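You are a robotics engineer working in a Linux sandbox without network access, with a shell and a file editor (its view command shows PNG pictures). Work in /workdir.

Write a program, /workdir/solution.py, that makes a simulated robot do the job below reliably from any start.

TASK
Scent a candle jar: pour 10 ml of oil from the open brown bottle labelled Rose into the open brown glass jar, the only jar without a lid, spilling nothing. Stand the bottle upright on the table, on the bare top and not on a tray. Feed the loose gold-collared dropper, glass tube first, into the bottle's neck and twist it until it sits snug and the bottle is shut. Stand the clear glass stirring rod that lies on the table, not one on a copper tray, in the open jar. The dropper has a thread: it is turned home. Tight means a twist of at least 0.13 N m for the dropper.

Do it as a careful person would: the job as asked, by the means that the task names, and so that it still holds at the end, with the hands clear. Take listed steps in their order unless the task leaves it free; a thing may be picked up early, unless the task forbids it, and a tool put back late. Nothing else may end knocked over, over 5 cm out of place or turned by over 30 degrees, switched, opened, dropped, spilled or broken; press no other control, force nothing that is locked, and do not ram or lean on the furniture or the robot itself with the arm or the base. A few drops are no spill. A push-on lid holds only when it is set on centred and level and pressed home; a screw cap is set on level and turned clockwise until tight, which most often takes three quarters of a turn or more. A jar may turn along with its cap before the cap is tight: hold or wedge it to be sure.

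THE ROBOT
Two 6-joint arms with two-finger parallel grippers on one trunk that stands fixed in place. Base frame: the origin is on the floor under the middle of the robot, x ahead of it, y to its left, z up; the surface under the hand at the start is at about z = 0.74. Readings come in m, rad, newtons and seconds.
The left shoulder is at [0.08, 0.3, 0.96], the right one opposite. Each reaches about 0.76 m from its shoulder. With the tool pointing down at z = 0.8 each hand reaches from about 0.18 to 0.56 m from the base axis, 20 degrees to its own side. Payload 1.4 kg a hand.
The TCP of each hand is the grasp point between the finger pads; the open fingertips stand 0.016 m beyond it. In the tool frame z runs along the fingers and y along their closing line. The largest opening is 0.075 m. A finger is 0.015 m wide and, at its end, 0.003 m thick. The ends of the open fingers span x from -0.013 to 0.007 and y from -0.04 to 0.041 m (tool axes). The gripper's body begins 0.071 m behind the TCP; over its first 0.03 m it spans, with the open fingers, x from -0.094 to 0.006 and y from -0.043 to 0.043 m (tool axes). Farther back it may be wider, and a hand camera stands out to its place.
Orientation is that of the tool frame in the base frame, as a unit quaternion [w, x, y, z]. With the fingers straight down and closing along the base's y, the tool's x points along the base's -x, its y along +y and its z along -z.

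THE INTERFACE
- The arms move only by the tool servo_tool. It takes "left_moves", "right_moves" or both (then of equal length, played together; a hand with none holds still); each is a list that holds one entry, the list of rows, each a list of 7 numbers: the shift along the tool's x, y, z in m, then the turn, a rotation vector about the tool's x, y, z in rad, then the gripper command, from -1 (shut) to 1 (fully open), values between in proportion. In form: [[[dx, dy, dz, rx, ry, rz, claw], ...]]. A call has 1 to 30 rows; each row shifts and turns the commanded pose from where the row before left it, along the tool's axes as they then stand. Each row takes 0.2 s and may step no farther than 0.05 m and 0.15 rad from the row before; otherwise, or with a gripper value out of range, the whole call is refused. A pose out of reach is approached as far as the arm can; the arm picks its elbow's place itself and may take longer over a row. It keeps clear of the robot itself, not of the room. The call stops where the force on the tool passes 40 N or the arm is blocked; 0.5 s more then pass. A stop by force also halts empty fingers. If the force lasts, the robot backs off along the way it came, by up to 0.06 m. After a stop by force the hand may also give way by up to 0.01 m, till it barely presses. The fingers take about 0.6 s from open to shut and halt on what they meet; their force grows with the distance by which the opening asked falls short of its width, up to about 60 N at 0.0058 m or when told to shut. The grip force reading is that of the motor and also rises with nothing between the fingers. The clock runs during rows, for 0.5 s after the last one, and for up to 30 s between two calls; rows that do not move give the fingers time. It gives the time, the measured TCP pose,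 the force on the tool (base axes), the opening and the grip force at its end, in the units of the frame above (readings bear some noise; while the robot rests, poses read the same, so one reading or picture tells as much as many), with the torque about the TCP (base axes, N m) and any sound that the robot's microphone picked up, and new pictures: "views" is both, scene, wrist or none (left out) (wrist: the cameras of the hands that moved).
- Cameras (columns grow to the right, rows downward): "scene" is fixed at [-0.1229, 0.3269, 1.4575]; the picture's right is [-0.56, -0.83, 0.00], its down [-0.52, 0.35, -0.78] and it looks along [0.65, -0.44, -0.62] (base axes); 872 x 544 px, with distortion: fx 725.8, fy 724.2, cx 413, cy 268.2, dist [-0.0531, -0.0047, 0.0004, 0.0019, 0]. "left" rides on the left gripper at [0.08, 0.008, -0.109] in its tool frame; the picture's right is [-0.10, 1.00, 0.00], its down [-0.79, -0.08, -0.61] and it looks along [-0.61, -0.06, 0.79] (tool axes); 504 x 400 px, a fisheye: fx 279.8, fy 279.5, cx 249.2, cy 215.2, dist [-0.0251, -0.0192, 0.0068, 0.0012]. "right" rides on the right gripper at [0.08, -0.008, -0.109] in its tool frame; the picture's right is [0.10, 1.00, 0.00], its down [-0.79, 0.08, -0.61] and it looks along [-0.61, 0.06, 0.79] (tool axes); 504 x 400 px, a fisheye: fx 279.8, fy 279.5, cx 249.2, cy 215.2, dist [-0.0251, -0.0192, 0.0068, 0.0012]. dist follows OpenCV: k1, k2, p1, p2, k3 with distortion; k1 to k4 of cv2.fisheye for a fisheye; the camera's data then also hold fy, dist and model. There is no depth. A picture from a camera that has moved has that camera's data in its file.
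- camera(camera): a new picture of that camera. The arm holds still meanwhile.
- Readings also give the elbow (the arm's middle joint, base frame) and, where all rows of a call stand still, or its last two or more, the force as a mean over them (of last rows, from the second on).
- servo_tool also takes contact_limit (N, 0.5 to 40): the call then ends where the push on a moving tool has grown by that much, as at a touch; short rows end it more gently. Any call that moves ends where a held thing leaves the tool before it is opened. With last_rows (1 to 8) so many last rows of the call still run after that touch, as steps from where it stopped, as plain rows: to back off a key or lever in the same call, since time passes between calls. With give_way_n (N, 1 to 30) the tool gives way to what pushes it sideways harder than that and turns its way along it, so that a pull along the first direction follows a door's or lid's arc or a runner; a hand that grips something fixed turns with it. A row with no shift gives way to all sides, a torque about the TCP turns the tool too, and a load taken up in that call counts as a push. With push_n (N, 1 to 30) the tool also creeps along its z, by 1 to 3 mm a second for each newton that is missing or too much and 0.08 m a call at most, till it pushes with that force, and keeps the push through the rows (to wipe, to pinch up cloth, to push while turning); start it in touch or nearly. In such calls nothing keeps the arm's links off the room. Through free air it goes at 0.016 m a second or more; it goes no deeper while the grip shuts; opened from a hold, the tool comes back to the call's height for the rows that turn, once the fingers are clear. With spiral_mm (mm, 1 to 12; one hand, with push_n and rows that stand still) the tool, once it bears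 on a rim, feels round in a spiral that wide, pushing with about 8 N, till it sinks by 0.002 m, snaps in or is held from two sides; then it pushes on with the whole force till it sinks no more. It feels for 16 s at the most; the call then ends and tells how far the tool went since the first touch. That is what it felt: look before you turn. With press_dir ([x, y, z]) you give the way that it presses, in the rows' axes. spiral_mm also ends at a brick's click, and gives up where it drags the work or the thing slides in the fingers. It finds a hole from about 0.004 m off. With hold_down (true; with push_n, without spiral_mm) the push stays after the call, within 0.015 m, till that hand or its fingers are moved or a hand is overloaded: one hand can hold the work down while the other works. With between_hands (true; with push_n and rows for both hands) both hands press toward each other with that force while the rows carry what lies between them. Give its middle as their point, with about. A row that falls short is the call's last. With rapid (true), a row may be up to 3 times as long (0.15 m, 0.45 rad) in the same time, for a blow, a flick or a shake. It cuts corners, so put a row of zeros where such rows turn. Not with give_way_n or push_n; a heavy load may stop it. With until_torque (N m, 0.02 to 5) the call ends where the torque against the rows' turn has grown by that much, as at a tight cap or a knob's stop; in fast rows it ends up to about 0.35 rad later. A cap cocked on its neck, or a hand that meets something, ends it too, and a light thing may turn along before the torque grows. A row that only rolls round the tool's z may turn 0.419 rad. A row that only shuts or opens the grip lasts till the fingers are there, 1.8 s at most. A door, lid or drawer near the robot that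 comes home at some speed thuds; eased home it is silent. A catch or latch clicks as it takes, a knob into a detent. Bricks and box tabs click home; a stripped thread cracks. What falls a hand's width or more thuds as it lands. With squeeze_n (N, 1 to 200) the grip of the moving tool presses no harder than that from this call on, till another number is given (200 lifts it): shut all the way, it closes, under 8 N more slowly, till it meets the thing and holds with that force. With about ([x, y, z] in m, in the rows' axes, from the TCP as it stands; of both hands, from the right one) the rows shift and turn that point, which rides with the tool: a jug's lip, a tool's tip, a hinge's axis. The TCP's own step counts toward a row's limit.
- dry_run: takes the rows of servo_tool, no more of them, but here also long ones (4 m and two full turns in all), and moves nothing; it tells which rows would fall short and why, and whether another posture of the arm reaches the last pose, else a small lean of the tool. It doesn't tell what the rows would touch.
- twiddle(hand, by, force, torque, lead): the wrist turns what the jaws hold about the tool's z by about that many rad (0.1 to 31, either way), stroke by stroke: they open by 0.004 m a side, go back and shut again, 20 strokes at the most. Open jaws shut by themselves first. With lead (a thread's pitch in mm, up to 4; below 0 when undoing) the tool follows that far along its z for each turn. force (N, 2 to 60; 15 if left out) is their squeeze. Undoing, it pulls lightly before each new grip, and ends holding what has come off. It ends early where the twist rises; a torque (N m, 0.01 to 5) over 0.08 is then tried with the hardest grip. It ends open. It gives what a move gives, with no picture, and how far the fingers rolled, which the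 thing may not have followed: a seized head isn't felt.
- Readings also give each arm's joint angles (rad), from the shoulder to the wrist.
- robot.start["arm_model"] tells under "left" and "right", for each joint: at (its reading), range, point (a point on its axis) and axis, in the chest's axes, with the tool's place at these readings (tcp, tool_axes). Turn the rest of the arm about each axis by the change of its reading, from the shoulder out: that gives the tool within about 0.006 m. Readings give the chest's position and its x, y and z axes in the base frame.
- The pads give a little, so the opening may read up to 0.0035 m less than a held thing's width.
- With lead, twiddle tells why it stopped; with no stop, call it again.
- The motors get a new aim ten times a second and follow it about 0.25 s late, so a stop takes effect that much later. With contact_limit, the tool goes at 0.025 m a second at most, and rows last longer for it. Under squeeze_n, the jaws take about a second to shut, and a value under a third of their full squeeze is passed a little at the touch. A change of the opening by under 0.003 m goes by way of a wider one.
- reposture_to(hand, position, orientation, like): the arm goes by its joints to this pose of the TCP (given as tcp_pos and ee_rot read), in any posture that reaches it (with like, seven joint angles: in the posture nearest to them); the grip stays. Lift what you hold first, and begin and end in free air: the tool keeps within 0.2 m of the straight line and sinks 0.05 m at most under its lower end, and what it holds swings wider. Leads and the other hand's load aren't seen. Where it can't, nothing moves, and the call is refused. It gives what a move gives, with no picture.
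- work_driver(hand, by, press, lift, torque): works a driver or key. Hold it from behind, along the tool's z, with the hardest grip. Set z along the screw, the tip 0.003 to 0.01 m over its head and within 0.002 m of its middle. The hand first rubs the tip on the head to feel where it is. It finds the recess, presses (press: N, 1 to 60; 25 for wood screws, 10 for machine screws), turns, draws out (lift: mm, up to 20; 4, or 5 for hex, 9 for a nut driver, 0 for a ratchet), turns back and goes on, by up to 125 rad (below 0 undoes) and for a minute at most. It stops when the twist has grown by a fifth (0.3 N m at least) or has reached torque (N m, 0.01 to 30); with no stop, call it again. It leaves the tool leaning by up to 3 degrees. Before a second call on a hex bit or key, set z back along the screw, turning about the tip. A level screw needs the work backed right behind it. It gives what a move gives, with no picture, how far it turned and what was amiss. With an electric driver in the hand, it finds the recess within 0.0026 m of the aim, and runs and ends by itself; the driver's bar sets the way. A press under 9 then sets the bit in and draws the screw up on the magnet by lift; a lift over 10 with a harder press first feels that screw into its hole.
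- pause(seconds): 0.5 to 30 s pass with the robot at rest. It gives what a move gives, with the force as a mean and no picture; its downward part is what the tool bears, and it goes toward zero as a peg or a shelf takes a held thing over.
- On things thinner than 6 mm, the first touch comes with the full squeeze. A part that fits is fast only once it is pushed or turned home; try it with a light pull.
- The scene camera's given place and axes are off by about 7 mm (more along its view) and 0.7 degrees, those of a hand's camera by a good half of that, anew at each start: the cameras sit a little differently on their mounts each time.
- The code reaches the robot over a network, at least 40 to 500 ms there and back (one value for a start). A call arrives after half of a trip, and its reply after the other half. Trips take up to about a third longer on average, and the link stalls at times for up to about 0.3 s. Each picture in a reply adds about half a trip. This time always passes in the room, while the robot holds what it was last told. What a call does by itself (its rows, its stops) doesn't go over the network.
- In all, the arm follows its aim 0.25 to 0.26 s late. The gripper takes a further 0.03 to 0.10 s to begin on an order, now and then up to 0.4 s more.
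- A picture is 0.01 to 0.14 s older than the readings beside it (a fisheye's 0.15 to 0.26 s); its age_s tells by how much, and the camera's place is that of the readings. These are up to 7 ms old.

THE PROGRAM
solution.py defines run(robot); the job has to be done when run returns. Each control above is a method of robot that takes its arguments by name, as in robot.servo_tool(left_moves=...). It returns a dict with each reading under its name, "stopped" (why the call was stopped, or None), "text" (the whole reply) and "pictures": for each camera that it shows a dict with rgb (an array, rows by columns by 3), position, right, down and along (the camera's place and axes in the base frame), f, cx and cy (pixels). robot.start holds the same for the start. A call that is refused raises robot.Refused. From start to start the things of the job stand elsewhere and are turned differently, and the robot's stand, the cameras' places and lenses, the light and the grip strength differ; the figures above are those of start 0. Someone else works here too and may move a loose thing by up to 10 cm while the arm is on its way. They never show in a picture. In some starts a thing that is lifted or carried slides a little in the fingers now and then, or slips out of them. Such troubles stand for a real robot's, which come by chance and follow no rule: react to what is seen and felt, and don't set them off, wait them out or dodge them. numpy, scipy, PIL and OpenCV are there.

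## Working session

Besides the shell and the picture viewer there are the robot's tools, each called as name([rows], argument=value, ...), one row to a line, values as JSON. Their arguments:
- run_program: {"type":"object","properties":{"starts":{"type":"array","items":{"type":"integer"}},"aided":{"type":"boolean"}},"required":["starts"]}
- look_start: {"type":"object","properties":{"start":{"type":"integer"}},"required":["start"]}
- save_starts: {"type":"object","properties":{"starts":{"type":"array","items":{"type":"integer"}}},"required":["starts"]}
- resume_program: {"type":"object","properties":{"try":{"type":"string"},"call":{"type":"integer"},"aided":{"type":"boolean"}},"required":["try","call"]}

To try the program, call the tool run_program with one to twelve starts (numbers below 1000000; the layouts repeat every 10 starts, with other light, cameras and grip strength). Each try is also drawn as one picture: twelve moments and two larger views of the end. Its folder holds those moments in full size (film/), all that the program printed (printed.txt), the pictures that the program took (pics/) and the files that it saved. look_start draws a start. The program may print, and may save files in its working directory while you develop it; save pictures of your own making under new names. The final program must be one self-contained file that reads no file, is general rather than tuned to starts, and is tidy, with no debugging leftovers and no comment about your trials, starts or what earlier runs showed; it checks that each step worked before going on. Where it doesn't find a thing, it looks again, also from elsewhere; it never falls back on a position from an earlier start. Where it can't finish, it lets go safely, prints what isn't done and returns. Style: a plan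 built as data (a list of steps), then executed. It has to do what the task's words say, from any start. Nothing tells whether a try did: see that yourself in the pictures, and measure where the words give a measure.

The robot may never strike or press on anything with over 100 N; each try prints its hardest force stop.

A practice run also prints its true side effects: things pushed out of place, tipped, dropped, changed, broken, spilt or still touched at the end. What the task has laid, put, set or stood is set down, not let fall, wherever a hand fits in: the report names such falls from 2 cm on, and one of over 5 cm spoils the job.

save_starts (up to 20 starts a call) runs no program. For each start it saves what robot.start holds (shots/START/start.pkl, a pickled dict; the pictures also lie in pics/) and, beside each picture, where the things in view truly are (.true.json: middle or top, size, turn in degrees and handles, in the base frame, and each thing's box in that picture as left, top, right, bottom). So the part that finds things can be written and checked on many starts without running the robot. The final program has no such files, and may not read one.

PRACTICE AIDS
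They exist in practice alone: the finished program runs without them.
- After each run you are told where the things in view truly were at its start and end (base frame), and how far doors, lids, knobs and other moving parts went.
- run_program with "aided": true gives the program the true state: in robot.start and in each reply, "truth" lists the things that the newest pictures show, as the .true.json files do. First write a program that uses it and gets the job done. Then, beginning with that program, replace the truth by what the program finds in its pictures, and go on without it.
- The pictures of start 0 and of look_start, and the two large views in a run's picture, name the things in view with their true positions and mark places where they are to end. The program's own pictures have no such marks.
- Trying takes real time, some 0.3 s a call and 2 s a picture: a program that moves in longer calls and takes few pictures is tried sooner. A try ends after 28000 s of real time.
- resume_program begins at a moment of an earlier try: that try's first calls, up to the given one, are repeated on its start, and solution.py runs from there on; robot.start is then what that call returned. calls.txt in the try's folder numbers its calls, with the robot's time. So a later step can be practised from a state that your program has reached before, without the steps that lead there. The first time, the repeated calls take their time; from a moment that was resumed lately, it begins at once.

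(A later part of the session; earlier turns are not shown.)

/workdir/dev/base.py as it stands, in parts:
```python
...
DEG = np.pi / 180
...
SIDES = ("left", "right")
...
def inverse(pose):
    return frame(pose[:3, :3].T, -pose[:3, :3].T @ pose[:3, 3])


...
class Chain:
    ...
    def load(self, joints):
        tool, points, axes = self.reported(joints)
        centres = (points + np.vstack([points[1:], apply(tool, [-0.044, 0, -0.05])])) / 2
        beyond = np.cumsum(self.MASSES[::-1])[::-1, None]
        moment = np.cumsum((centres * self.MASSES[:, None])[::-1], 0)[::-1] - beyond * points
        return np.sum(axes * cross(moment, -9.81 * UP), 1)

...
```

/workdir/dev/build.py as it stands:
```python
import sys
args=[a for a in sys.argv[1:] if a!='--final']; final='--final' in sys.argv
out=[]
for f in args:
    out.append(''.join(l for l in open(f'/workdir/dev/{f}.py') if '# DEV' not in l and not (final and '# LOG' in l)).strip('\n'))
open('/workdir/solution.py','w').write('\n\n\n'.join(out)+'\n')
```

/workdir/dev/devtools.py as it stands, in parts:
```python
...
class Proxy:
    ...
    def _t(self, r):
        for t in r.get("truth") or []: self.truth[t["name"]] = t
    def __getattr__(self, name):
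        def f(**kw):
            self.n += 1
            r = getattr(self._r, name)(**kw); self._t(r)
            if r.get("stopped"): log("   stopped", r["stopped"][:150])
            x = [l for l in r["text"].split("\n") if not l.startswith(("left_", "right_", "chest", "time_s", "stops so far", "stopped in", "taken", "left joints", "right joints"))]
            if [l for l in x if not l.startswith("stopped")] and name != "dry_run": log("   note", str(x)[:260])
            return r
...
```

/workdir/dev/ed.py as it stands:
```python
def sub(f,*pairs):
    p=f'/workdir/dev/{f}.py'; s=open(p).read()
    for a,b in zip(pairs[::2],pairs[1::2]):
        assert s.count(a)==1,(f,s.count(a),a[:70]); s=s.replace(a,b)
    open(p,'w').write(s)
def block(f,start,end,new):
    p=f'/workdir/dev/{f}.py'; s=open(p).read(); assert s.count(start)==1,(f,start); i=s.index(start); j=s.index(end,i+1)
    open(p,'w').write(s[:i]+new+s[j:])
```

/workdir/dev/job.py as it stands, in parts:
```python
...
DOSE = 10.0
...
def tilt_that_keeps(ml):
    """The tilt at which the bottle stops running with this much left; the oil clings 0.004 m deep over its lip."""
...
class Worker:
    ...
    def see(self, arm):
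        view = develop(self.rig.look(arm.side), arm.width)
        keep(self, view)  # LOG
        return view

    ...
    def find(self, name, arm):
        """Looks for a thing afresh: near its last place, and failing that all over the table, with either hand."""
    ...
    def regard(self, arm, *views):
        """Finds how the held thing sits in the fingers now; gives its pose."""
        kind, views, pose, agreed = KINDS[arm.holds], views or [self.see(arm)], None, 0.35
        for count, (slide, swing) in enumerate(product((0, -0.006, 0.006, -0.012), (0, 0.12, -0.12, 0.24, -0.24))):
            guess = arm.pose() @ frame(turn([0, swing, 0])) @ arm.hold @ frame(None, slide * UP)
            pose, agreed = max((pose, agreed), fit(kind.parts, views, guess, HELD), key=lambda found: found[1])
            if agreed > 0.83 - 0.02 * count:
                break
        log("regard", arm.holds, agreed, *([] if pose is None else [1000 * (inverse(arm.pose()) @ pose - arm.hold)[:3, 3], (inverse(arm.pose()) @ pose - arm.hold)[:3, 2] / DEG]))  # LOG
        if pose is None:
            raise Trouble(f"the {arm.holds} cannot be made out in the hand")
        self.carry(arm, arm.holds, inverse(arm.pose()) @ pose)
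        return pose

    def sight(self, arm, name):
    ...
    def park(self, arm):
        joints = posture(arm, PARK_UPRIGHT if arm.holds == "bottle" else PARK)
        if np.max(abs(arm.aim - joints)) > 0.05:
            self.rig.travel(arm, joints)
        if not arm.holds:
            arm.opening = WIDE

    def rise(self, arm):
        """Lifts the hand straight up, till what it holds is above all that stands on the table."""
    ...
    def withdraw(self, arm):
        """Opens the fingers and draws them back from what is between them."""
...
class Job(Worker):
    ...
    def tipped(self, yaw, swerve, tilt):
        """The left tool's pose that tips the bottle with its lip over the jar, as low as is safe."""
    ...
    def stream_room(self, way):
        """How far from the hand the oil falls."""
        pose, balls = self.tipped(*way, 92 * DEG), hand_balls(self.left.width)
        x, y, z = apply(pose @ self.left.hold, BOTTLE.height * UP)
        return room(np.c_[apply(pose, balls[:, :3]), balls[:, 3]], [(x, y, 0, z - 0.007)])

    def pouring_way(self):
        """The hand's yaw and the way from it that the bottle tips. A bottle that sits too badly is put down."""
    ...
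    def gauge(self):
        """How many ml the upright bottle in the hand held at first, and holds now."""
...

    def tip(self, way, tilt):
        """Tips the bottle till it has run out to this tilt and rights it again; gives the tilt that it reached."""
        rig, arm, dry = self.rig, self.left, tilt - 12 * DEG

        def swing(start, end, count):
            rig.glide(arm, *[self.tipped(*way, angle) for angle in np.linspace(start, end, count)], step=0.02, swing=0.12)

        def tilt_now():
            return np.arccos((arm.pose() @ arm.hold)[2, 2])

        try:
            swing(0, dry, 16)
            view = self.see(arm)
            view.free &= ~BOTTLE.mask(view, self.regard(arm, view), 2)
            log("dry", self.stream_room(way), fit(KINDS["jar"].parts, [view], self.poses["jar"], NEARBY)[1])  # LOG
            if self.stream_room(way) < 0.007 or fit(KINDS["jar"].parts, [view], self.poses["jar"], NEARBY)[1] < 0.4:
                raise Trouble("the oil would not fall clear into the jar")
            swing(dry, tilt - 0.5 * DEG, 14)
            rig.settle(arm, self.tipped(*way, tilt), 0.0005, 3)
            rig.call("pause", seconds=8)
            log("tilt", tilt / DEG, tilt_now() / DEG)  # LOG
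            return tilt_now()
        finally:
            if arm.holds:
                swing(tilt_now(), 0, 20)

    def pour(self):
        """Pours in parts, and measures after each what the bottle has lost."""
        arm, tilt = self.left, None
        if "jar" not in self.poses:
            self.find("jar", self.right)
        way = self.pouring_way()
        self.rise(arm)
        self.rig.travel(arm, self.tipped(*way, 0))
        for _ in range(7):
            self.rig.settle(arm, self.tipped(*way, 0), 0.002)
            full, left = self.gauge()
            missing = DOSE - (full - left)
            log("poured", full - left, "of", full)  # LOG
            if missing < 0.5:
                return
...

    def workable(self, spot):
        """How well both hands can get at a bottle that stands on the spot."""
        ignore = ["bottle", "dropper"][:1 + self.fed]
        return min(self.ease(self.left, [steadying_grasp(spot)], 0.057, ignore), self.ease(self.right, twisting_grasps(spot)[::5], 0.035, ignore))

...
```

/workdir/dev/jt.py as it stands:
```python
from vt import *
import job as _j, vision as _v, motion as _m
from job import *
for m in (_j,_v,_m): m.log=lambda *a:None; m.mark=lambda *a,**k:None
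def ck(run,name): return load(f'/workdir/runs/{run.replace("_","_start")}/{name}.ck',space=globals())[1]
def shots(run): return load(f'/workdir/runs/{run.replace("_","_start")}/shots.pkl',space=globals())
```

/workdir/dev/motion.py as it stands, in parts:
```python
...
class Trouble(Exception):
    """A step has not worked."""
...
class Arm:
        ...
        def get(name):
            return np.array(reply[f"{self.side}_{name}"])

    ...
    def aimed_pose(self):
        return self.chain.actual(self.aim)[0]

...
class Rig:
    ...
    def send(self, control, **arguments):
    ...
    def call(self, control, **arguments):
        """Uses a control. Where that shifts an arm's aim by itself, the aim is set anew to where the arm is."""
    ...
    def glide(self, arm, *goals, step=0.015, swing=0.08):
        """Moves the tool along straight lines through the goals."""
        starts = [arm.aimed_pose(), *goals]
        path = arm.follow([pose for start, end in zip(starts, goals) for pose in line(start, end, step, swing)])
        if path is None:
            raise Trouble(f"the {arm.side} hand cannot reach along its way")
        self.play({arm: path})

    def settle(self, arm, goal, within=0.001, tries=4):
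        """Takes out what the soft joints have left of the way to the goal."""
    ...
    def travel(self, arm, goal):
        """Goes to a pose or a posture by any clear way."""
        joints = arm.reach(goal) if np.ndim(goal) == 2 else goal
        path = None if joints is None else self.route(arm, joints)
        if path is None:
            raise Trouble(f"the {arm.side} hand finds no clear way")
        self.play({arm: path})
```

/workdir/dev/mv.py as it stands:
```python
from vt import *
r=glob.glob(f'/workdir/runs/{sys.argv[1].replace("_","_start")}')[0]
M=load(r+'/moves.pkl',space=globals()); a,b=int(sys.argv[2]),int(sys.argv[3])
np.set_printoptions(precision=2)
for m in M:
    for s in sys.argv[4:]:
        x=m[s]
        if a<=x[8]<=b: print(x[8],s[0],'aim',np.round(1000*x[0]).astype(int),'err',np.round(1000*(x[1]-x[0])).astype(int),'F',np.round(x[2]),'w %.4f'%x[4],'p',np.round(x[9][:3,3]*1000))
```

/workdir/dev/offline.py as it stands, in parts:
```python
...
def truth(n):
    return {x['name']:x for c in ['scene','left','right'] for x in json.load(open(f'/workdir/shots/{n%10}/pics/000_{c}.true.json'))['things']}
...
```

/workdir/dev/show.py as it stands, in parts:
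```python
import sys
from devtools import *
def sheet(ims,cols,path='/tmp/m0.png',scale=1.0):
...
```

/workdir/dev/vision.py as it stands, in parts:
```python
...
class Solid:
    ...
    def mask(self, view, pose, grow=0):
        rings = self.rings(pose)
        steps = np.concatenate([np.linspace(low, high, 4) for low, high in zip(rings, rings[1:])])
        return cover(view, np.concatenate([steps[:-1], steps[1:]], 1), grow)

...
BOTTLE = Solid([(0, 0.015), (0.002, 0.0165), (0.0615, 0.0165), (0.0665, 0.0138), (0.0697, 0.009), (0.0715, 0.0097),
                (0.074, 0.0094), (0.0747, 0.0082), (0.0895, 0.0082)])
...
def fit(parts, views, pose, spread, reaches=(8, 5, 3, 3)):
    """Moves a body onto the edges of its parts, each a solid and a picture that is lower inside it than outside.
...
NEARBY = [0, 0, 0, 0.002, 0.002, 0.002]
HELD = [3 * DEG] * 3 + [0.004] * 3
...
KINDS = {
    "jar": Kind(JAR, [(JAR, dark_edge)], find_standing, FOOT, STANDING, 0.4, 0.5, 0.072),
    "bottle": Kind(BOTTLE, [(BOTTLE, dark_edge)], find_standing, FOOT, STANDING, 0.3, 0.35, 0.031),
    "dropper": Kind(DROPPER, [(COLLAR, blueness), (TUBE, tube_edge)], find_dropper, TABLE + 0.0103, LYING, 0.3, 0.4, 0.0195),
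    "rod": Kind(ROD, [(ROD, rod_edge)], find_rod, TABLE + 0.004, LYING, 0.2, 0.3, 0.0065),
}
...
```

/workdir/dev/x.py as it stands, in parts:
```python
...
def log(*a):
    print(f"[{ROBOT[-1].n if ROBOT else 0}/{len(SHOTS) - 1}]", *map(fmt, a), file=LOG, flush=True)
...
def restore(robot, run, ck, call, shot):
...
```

```bash
cd /workdir/dev; export OMP_NUM_THREADS=1; python3 - <<'E'
from ed import *
block('job','    def tip(self, way, tilt):','    def workable(self, spot):','''    def tip(self, way, tilt):
        """Tips the bottle this far and rights it at once, since a trickle would run down its outside."""
        arm, dry = self.left, tilt - 16 * DEG

        def swing(*angles):
            lead = inverse(arm.pose()) @ arm.aimed_pose()
            self.rig.glide(arm, *[self.tipped(*way, angle) @ lead for angle in angles], step=0.02, swing=0.12)

        try:
            swing(*np.linspace(0, dry, 16))
            view = self.see(arm)
            view.free &= ~BOTTLE.mask(view, self.regard(arm, view), 2)
            log("dry", self.stream_room(way), fit(KINDS["jar"].parts, [view], self.poses["jar"], NEARBY)[1], np.arccos((arm.pose() @ arm.hold)[2, 2]) / DEG, self.rig.robot.truth.get("dropper bottle", {}).get("tilt"))  # LOG
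            if self.stream_room(way) < 0.007 or fit(KINDS["jar"].parts, [view], self.poses["jar"], NEARBY)[1] < 0.4:
                raise Trouble("the oil would not fall clear into the jar")
            swing(*np.linspace(dry, tilt, 7)[1:], *np.linspace(tilt, dry, 7))
            log("tilt", 0, tilt / DEG)  # LOG
        finally:
            if arm.holds:
                swing(*np.linspace(np.arccos((arm.pose() @ arm.hold)[2, 2]), 0, 16))

    def pour(self):
        """Pours in parts, and measures after each what the bottle has lost."""
        arm, tilt = self.left, None
        if "jar" not in self.poses:
            self.find("jar", self.right)
        way = self.pouring_way()
        self.rise(arm)
        self.rig.travel(arm, self.tipped(*way, 0))
        for _ in range(10):
            self.rig.settle(arm, self.tipped(*way, 0), 0.002)
            full, left = self.gauge()
            missing = DOSE - (full - left)
            log("poured", full - left, "of", full)  # LOG
            if missing < 0.5:
                return
            bias = 0.0 if tilt is None else np.clip(tilt - tilt_that_keeps(left), -2 * DEG, 8 * DEG)
            tilt = tilt_that_keeps(left - (0.6 if tilt is None else 0.8) * missing) + bias
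            self.tip(way, tilt)
        raise Trouble("the oil does not run")

''')
sub('job','''product((0, -0.006, 0.006, -0.012), (0, 0.12, -0.12, 0.24, -0.24))):''','''product((0, 0.12, -0.12, 0.24, -0.24), (0, -0.006, 0.006, -0.012, -0.018, -0.024))):''',
'0.83 - 0.02 * count','0.83 - 0.015 * count','for count, (slide, swing) in','for count, (swing, slide) in','''cannot be made out in the hand")
''','''cannot be made out in the hand")
        for _ in range(3):
            pose = fit(kind.parts, views, pose, HELD, (3, 2))[0]
''')
sub('devtools','''            self.n += 1
            r = getattr(self._r, name)(**kw); self._t(r)
''','''            try: r = getattr(self._r, name)(**kw)
            except self.Refused as e: log("   refused", name, str(e)[:200]); raise
            self.n += 1; self._t(r)
''')
E
cat > a23.py <<'E'
from jt import *
np.set_printoptions(linewidth=200)
for r in (10,12,13,14,16,17,18,19):
    M=load(f'/workdir/runs/024_start{r}/moves.pkl',space=globals())
    E=sorted(((round(1000*abs(m[s][1]-m[s][0]).max()),m[s][8],s[0]) for m in M for s in SIDES),reverse=True)
    print(r,E[:9])
E
python3 a23.py; cat > e10.py <<'E'
def main(robot):
    J = restore(robot, "024_start11", "steady_bottle", 223, 29); rig, arm = J.rig, J.right
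    rig.call("pause", seconds=0.5); arm.aim = arm.joints
    down = (-arm.aimed_pose()[2, :3] * 0.002).tolist()
    rig.send("servo_tool", right_moves=[[[*down, 0, 0, 0, -1]] * 6], contact_limit=0.5); arm.aim = arm.joints
    rig.send("reposture_to", hand="right", **arm.stance)
    J.withdraw(arm); J.park(arm)
E
python3 build.py base survey motion vision job devtools x e10
```

```text
10 [(307, 242, 'r'), (97, 350, 'r'), (94, 349, 'r'), (94, 348, 'r'), (94, 347, 'r'), (92, 346, 'r'), (91, 353, 'r'), (91, 352, 'r'), (91, 351, 'r')]
12 [(325, 205, 'r'), (51, 301, 'r'), (47, 308, 'r'), (47, 307, 'r'), (44, 309, 'r'), (44, 306, 'r'), (43, 304, 'r'), (42, 305, 'r'), (41, 311, 'r')]
13 [(426, 210, 'r'), (41, 272, 'r'), (39, 294, 'r'), (38, 303, 'r'), (38, 296, 'r'), (38, 295, 'r'), (37, 304, 'r'), (37, 298, 'r'), (36, 293, 'r')]
14 [(291, 201, 'r'), (41, 266, 'r'), (38, 265, 'r'), (38, 257, 'r'), (37, 263, 'r'), (31, 215, 'r'), (29, 264, 'r'), (28, 54, 'l'), (27, 331, 'r')]
16 [(335, 232, 'r'), (40, 316, 'r'), (38, 322, 'r'), (37, 324, 'r'), (37, 320, 'r'), (37, 319, 'r'), (36, 318, 'r'), (36, 317, 'r'), (34, 313, 'r')]
17 [(486, 204, 'r'), (472, 227, 'r'), (420, 215, 'r'), (413, 192, 'r'), (369, 239, 'r'), (46, 217, 'r'), (40, 218, 'r'), (39, 231, 'r'), (37, 230, 'r')]
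18 [(403, 251, 'r'), (60, 361, 'l'), (60, 360, 'l'), (52, 312, 'r'), (50, 363, 'l'), (49, 364, 'l'), (42, 333, 'r'), (41, 329, 'r'), (41, 328, 'r')]
19 [(248, 238, 'r'), (39, 328, 'r'), (39, 189, 'r'), (38, 295, 'r'), (35, 131, 'l'), (34, 296, 'r'), (33, 188, 'r'), (31, 324, 'r'), (30, 326, 'r')]
```

resume_program(try="024_start11", call=223)

```text
start 11: the program ran to its end; ended at 451 s after 5 calls; force stops 0; side effects: drop rose is still touched; something was spilt; picture: runs/043_start11/film.png
truly, at the start (base frame, m): dropper bottle middle [0.466, 0.192, 0.787], turned -90.0 degrees; candle jar middle [0.548, 0.195, 0.785], turned -50.0 degrees; white table top [0.53, 0.1, 0.74], turned -90.0 degrees; glass stirring rod middle [0.379, -0.063, 0.744], turned -123.0 degrees; scent wheel chart middle [0.475, -0.267, 0.74], its own corners [[0.413, -0.203, 0.74], [0.411, -0.329, 0.741], [0.537, -0.331, 0.74], [0.539, -0.205, 0.74]], 100% lying open; pen middle [0.545, -0.348, 0.744], turned -4.0 degrees; dropper middle [0.354, 0.16, 0.751], turned -90.0 degrees; pen middle [0.553, -0.384, 0.744], turned 1.0 degrees; copper tray middle [0.533, 0.195, 0.747], turned -89.0 degrees; scent wheel chart middle [0.468, 0.458, 0.74], its own corners [[0.531, 0.521, 0.74], [0.405, 0.521, 0.74], [0.405, 0.395, 0.74], [0.531, 0.395, 0.74]], 100% lying open; unit button middle [0.447, 0.106, 0.758], slid to -0.0 (shut 0.0, open 0.001); pen middle [0.561, -0.42, 0.744], turned 6.0 degrees; power button middle [0.437, 0.101, 0.758], slid to -0.0 (shut 0.0, open 0.001); wooden wick holder middle [0.529, 0.151, 0.743], turned 1.0 degrees; hold button middle [0.447, 0.096, 0.758], slid to -0.0 (shut 0.0, open 0.001); probe thermometer middle [0.532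, 0.104, 0.749], turned 2.0 degrees
truly, at the end (base frame, m): dropper bottle middle [0.379, 0.257, 0.785], turned -95.0 degrees; candle jar middle [0.548, 0.195, 0.785], turned -50.0 degrees; white table top [0.53, 0.1, 0.74], turned -90.0 degrees; glass stirring rod middle [0.379, -0.063, 0.744], turned -123.0 degrees; dropper middle [0.379, 0.256, 0.805], turned 138.0 degrees; unit button middle [0.447, 0.106, 0.758], slid to -0.0 (shut 0.0, open 0.001); power button middle [0.437, 0.101, 0.758], slid to -0.0 (shut 0.0, open 0.001); copper tray middle [0.533, 0.195, 0.747], turned -89.0 degrees; hold button middle [0.447, 0.096, 0.758], slid to -0.0 (shut 0.0, open 0.001); probe thermometer middle [0.532, 0.104, 0.749], turned 2.0 degrees; wooden wick holder middle [0.529, 0.151, 0.743], turned 1.0 degrees; scent wheel chart middle [0.468, 0.458, 0.74], its own corners [[0.531, 0.521, 0.74], [0.405, 0.521, 0.74], [0.405, 0.395, 0.74], [0.531, 0.395, 0.74]], 100% lying open; round-headed scent strip middle [0.594, 0.178, 0.751], turned 43.0 degrees; round-headed scent strip middle [0.595, 0.179, 0.75], turned 46.0 degrees; round-headed scent strip middle [0.595, 0.175, 0.75], turned 41.0 degrees; scent wheel chart middle [0.475, -0.267, 0.74], its own corners [[0.413, -0.203, 0.74], [0.411, -0.329, 0.741], [0.537, -0.331, 0.74], [0.539, -0.205, 0.74]], 100% lying open
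truly, parts that move: unit button slides from 0 (shut) to 1 (open) mm: -0 at the start, -0 to -0 on the way, -0 at the end; power button slides from 0 (shut) to 1 (open) mm: -0 at the start, -0 to -0 on the way, -0 at the end; hold button slides from 0 (shut) to 1 (open) mm: -0 at the start, -0 to -0 on the way, -0 at the end; kitchen scale tare button slides from 0 (shut) to 2 (open) mm: -0 at the start, -0 to -0 on the way, -0 at the end
```

```bash
cd /workdir/dev; export OMP_NUM_THREADS=1; cat ../runs/043_start11/log.txt; python3 mv.py 043_11 0 999 right
```

```text
[225/-1]    stopped stopped in row 2 (right hand): the force on the tool changed by as much as was asked; the commanded pose now lies on the row's line, as far along as t
224 r aim [-462   11 1999  957 1566  -25] err [ 1476  1007  -354 -1880  -152   -98] F [1. 1. 6.] w 0.0190 p [371. 256. 826.]
225 r aim [1014 1017 1645 -923 1414 -124] err [ -3   2   0 -15  -2   5] F [0. 1. 1.] w 0.0190 p [372. 257. 828.]
226 r aim [1011 1019 1645 -938 1412 -119] err [-2 -1  0  1  2  0] F [ 2.  2. -2.] w 0.0190 p [372. 257. 828.]
227 r aim [  991   886  1919 -1079  1392  -122] err [ 1 14 -3  9  6  2] F [ 2.  4. -4.] w 0.0749 p [351. 211. 826.]
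228 r aim [-462   11 1999  957 1566  -25] err [ 5 13  0 -3 -5 -4] F [ 1.  0. -1.] w 0.0749 p [ 307. -413.  927.]
```

```bash
cd /workdir/dev; wc -l base.py survey.py motion.py vision.py job.py devtools.py x.py e7.py; cat motion.py
```

```text
  194 base.py
  191 survey.py
  249 motion.py
  351 vision.py
  734 job.py
   38 devtools.py
   58 x.py
    2 e7.py
 1817 total
from survey import *  # DEV

WIDE = 0.075
TRUNK = (-9.83, 0.0, 10.0, 0.865)


class Trouble(Exception):
    """A step has not worked."""


def blend(start, end, share):
    rot = start[:3, :3] @ turn(share * turn_vec(start[:3, :3].T @ end[:3, :3]))
    return frame(rot, start[:3, 3] + share * (end[:3, 3] - start[:3, 3]))


def apart(first, second):
    """Distance and angle between two poses."""
    return np.linalg.norm(first[:3, 3] - second[:3, 3]), np.linalg.norm(turn_vec(first[:3, :3].T @ second[:3, :3]))


def line(start, end, step=0.015, swing=0.08):
    distance, angle = apart(start, end)
    count = max(1, int(np.ceil(max(distance / step, angle / swing))))
    return [blend(start, end, (i + 1) / count) for i in range(count)]


def turned(pose, point, vec):
    rot = turn(vec)
    return frame(rot, point - rot @ point) @ pose


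def eased(path):
    """The postures after the path's first, spaced so that it begins and ends gently."""
    count = len(path) - 1
    speeds = np.minimum(np.minimum(np.arange(1, count + 3), np.arange(count + 2, 0, -1)), 3)
    marks = np.cumsum(speeds) / speeds.sum() * count
    return np.transpose([np.interp(marks, np.arange(count + 1), joint) for joint in np.transpose(path)])


def hand_balls(opening):
    """Balls (x, y, z, radius) in the tool frame that cover the gripper and its camera."""
    finger = np.array([[1, 2, 11.5, 5], [0, 4, 2, 6.5], [-9, 3, 1, 6], [-2, 6, -12, 9], [-18, 5, -12, 8], [-4, 10, -30, 12],
                       [-30, 9, -32, 12], [-7, 14, -55, 17], [-35, 14, -54, 17], [-61, 14, -58, 16], [-87, 5, -63, 13],
                       [-87, 21, -63, 13]]) + [0, 500 * opening, 0, 0]
    body = [[x, y, -79, 16] for x in (-8, -44, -81) for y in (-30, 0, 30)]
    rest = [[-44, 0, -108, 33], [-44, 0, -140, 33], [-44, 0, -175, 36], [5, 0, -117, 12], [30, 0, -117, 12],
            [55, 0, -117, 12], [85, 0, -117, 19]]
    return np.vstack([finger, finger * [1, -1, 1, 1], body, rest]) / 1000


class Arm:
    def __init__(self, side, start):
        self.side, self.sign = side, 1 if side == "left" else -1
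        self.chain = Chain(start["arm_model"][side], frame(np.array(start["chest axes"]).T, start["chest position"]))
        self.joints, self.play = self.chain.rest, np.zeros(6)
        self.opening, self.holds, self.hold, self.burden = WIDE, None, None, np.zeros((0, 4))
        self.read(start)
        self.aim = self.joints

    def read(self, reply):
        def get(name):
            return np.array(reply[f"{self.side}_{name}"])

        self.reading = frame(Rotation.from_quat(np.roll(get("ee_rot"), -1)).as_matrix(), get("tcp_pos"))
        self.width, self.force, self.torque = float(get("grip_width")), get("contact_force"), get("wrist_torque")
        self.stance = {"position": get("tcp_pos").tolist(), "orientation": get("ee_rot").tolist(), "like": get("joint angles").tolist()}
        coarse = get("joint angles")[self.chain.live]
        joints = self.chain.solve(self.reading, coarse, self.chain.reported)
        joints = coarse if joints is None else joints
        self.play = np.clip(self.play - (joints - self.joints), -Chain.BACKLASH, Chain.BACKLASH)
        self.joints = joints

    def pose(self):
        return self.chain.actual(self.joints, self.play)[0]

    def aimed_pose(self):
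        return self.chain.actual(self.aim)[0]

    def reach(self, pose):
        """The posture for a pose that is farthest from the joints' ends, or None."""
        found = [self.chain.solve(pose, self.chain.rest)]
        if self.chain.margin(found[0]) < 0:
            found.append(self.chain.solve(pose, self.joints))
        best = max(found, key=self.chain.margin)
        return best if self.chain.margin(best) > 0.01 else None

    def follow(self, poses, joints=None):
        """Postures along a row of poses, or None."""
        path = [self.aim if joints is None else joints]
        for pose in poses:
            path.append(self.chain.solve(pose, path[-1]))
            if self.chain.margin(path[-1]) < 0:
                return None
        return path[1:]

    def balls(self, joints, opening=None, laden=True):
        tool, points, _ = self.chain.actual(joints)
        hand = hand_balls(max(self.opening, self.width) if opening is None else opening)
        hand = np.vstack([hand, self.burden]) if laden else hand
        links = np.vstack([np.linspace(points[1], points[2], 4), np.linspace(points[2], points[3], 5)[1:], points[4]])
        return np.vstack([np.c_[apply(tool, hand[:, :3]), hand[:, 3]], np.c_[links, np.full(len(links), 0.04)]])

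    def row(self, joints):
        step = inverse(self.chain.reported(self.aim)[0]) @ self.chain.reported(joints)[0]
        self.aim = joints
        return [float(v) for v in (*step[:3, 3], *turn_vec(step[:3, :3]), np.clip(2 * self.opening / WIDE - 1, -1, 1))]


def gap(first, second):
    """The least room between two sets of balls."""
    return float((np.linalg.norm(first[:, None, :3] - second[:, :3], axis=-1) - first[:, 3:] - second[:, 3]).min())


def room(balls, posts, floor=TABLE):
    """The least room between balls and the table or upright cylinders (x, y, radius, top) on it."""
    least = (balls[:, 2] - balls[:, 3]).min() - floor
    for x, y, radius, top in posts:
        beside, above = np.hypot(balls[:, 0] - x, balls[:, 1] - y) - radius, balls[:, 2] - top
        least = min(least, (np.hypot(np.maximum(beside, 0), np.maximum(above, 0)) - balls[:, 3]).min())
    return float(least)


class Rig:
    """The robot, moved in true coordinates."""

    def __init__(self, robot):
        self.robot, self.poses, self.posts, self.resting = robot, {}, {}, True
        self.arms = {side: Arm(side, robot.start) for side in SIDES}
        mounts = {side: inverse(arm.reading) @ View(robot.start["pictures"][side]).pose for side, arm in self.arms.items()}
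        self.survey = Survey({side: arm.chain for side, arm in self.arms.items()}, mounts)

    def other(self, arm):
        return self.arms["right" if arm.side == "left" else "left"]

    def send(self, control, **arguments):
        try:
            reply = getattr(self.robot, control)(**arguments)
        except self.robot.Refused as refusal:
            return {"stopped": str(refusal)}
        self.resting = control == "pause"
        for arm in self.arms.values():
            arm.read(reply)
        trace(self, reply)  # LOG
        return reply

    def call(self, control, **arguments):
        """Uses a control. Where that shifts an arm's aim by itself, the aim is set anew to where the arm is."""
        reply, feeling = self.send(control, **arguments), "spiral_mm" in arguments
        stopped = reply["stopped"] or ("it fell short" if "out of reach" in reply["text"] else None)
        for arm in self.arms.values():
            if (stopped or feeling) and f"{arm.side}_moves" in arguments:
                arm.aim = arm.joints
                self.send("reposture_to", hand=arm.side, **arm.stance)
        for arm in self.arms.values():
            if arm.holds and arm.width < 0.003:
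                raise Trouble(f"the {self.unload(arm)} has slipped out of the fingers")
        if stopped and not feeling:
            raise Trouble(f"a move was stopped: {stopped}")

    def unload(self, arm):
        name, self.poses[arm.holds] = arm.holds, arm.pose() @ arm.hold
        arm.holds, arm.burden = None, np.zeros((0, 4))
        return name

    def view(self, picture, camera):
        arm = self.arms.get(camera)
        return self.survey.view(picture, camera, arm.joints, arm.play) if arm else self.survey.view(picture)

    def look(self, camera):
        """A picture taken once the arms have stopped swinging."""
        if not self.resting:
            self.call("pause", seconds=0.6)
        return self.view(self.robot.camera(camera=camera)["pictures"][camera], camera)

    def play(self, paths, **options):
        """Runs the arms together through their rows of postures, which are of one length."""
        fine = {arm: [arm.aim] for arm in paths}
        for postures in zip(*paths.values()):
            spans = [apart(arm.chain.reported(fine[arm][-1])[0], arm.chain.reported(end)[0]) for arm, end in zip(paths, postures)]
            parts = max(1, int(np.ceil(np.max(np.array(spans) / [0.04, 0.13]))))
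            for arm, end in zip(paths, postures):
                fine[arm] += list(np.linspace(fine[arm][-1], end, parts + 1)[1:])
        fine = {arm: eased(path) for arm, path in fine.items()}
        for i in range(0, max(map(len, fine.values())), 30):
            rows = {f"{arm.side}_moves": [[arm.row(joints) for joints in path[i:i + 30]]] for arm, path in fine.items()}
            self.call("servo_tool", **rows, **options)

    def glide(self, arm, *goals, step=0.015, swing=0.08):
        """Moves the tool along straight lines through the goals."""
        starts = [arm.aimed_pose(), *goals]
        path = arm.follow([pose for start, end in zip(starts, goals) for pose in line(start, end, step, swing)])
        if path is None:
            raise Trouble(f"the {arm.side} hand cannot reach along its way")
        self.play({arm: path})

    def settle(self, arm, goal, within=0.001, tries=4):
        """Takes out what the soft joints have left of the way to the goal."""
        for _ in range(tries):
            points = np.vstack([np.zeros(3), arm.burden[:, :3]])
            wanted = arm.chain.solve(goal, arm.joints)
            if wanted is None or np.linalg.norm(apply(goal, points) - apply(arm.pose(), points), axis=1).max() < within:
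                break
            aim = arm.aim + 0.8 * (wanted - arm.joints - arm.play)
            self.play({arm: [np.clip(np.clip(aim, wanted - 0.04, wanted + 0.04), arm.chain.low, arm.chain.high)]})

    def creep(self, arm, goal, within=0.001):
        """Goes slowly to a near goal, keeping the lead that the aim has over the tool."""
        self.glide(arm, goal @ inverse(arm.pose()) @ arm.aimed_pose(), step=0.004, swing=0.04)
        self.settle(arm, goal, within)

    def grip(self, arm, opening, **options):
        arm.opening = opening
        self.play({arm: [arm.aim]}, **options)
        return arm.width

    def clearance(self, arm, joints, opening=None, laden=True, ignore=(), floor=TABLE):
        balls, other = arm.balls(joints, opening, laden), self.other(arm)
        posts = [post for name, posts in self.posts.items() if name not in ignore for post in posts]
        least = room(balls, [TRUNK, *posts], floor)
        return least if other.side in ignore else min(least, gap(balls, other.balls(other.joints)) - 0.01)

    def route(self, arm, goal):
        """Postures that lead clear of everything to the goal posture, or None."""
        def raised(joints, height):
            pose = arm.chain.actual(joints)[0]
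            for lift in (height, height / 2):
                found = arm.chain.solve(shifted(pose, lift * UP), joints)
                if found is not None:
                    return np.clip(found, arm.chain.low + 0.02, arm.chain.high - 0.02)
            return joints

        need = min(0.025, self.clearance(arm, arm.aim) - 0.002, self.clearance(arm, goal) - 0.002)
        detours = [[], [raised((arm.aim + goal) / 2, 0.06)]] + [[raised(arm.aim, h), raised(goal, h)] for h in (0.06, 0.12, 0.2)]
        detours += [[raised(arm.aim, h), raised(arm.chain.rest, 0.1), raised(goal, h)] for h in (0.0, 0.1)]
        for detour in detours:
            stops, path = [arm.aim, *detour, goal], []
            for start, end in zip(stops, stops[1:]):
                path += list(np.linspace(start, end, 2 + int(np.max(abs(end - start) / [0.06, 0.08, 0.1, 0.1, 0.1, 0.11])))[1:])
            if all(self.clearance(arm, joints) > need for joints in path):
                return path
        return None

    def travel(self, arm, goal):
        """Goes to a pose or a posture by any clear way."""
        joints = arm.reach(goal) if np.ndim(goal) == 2 else goal
        path = None if joints is None else self.route(arm, joints)
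        if path is None:
            raise Trouble(f"the {arm.side} hand finds no clear way")
        self.play({arm: path})
```

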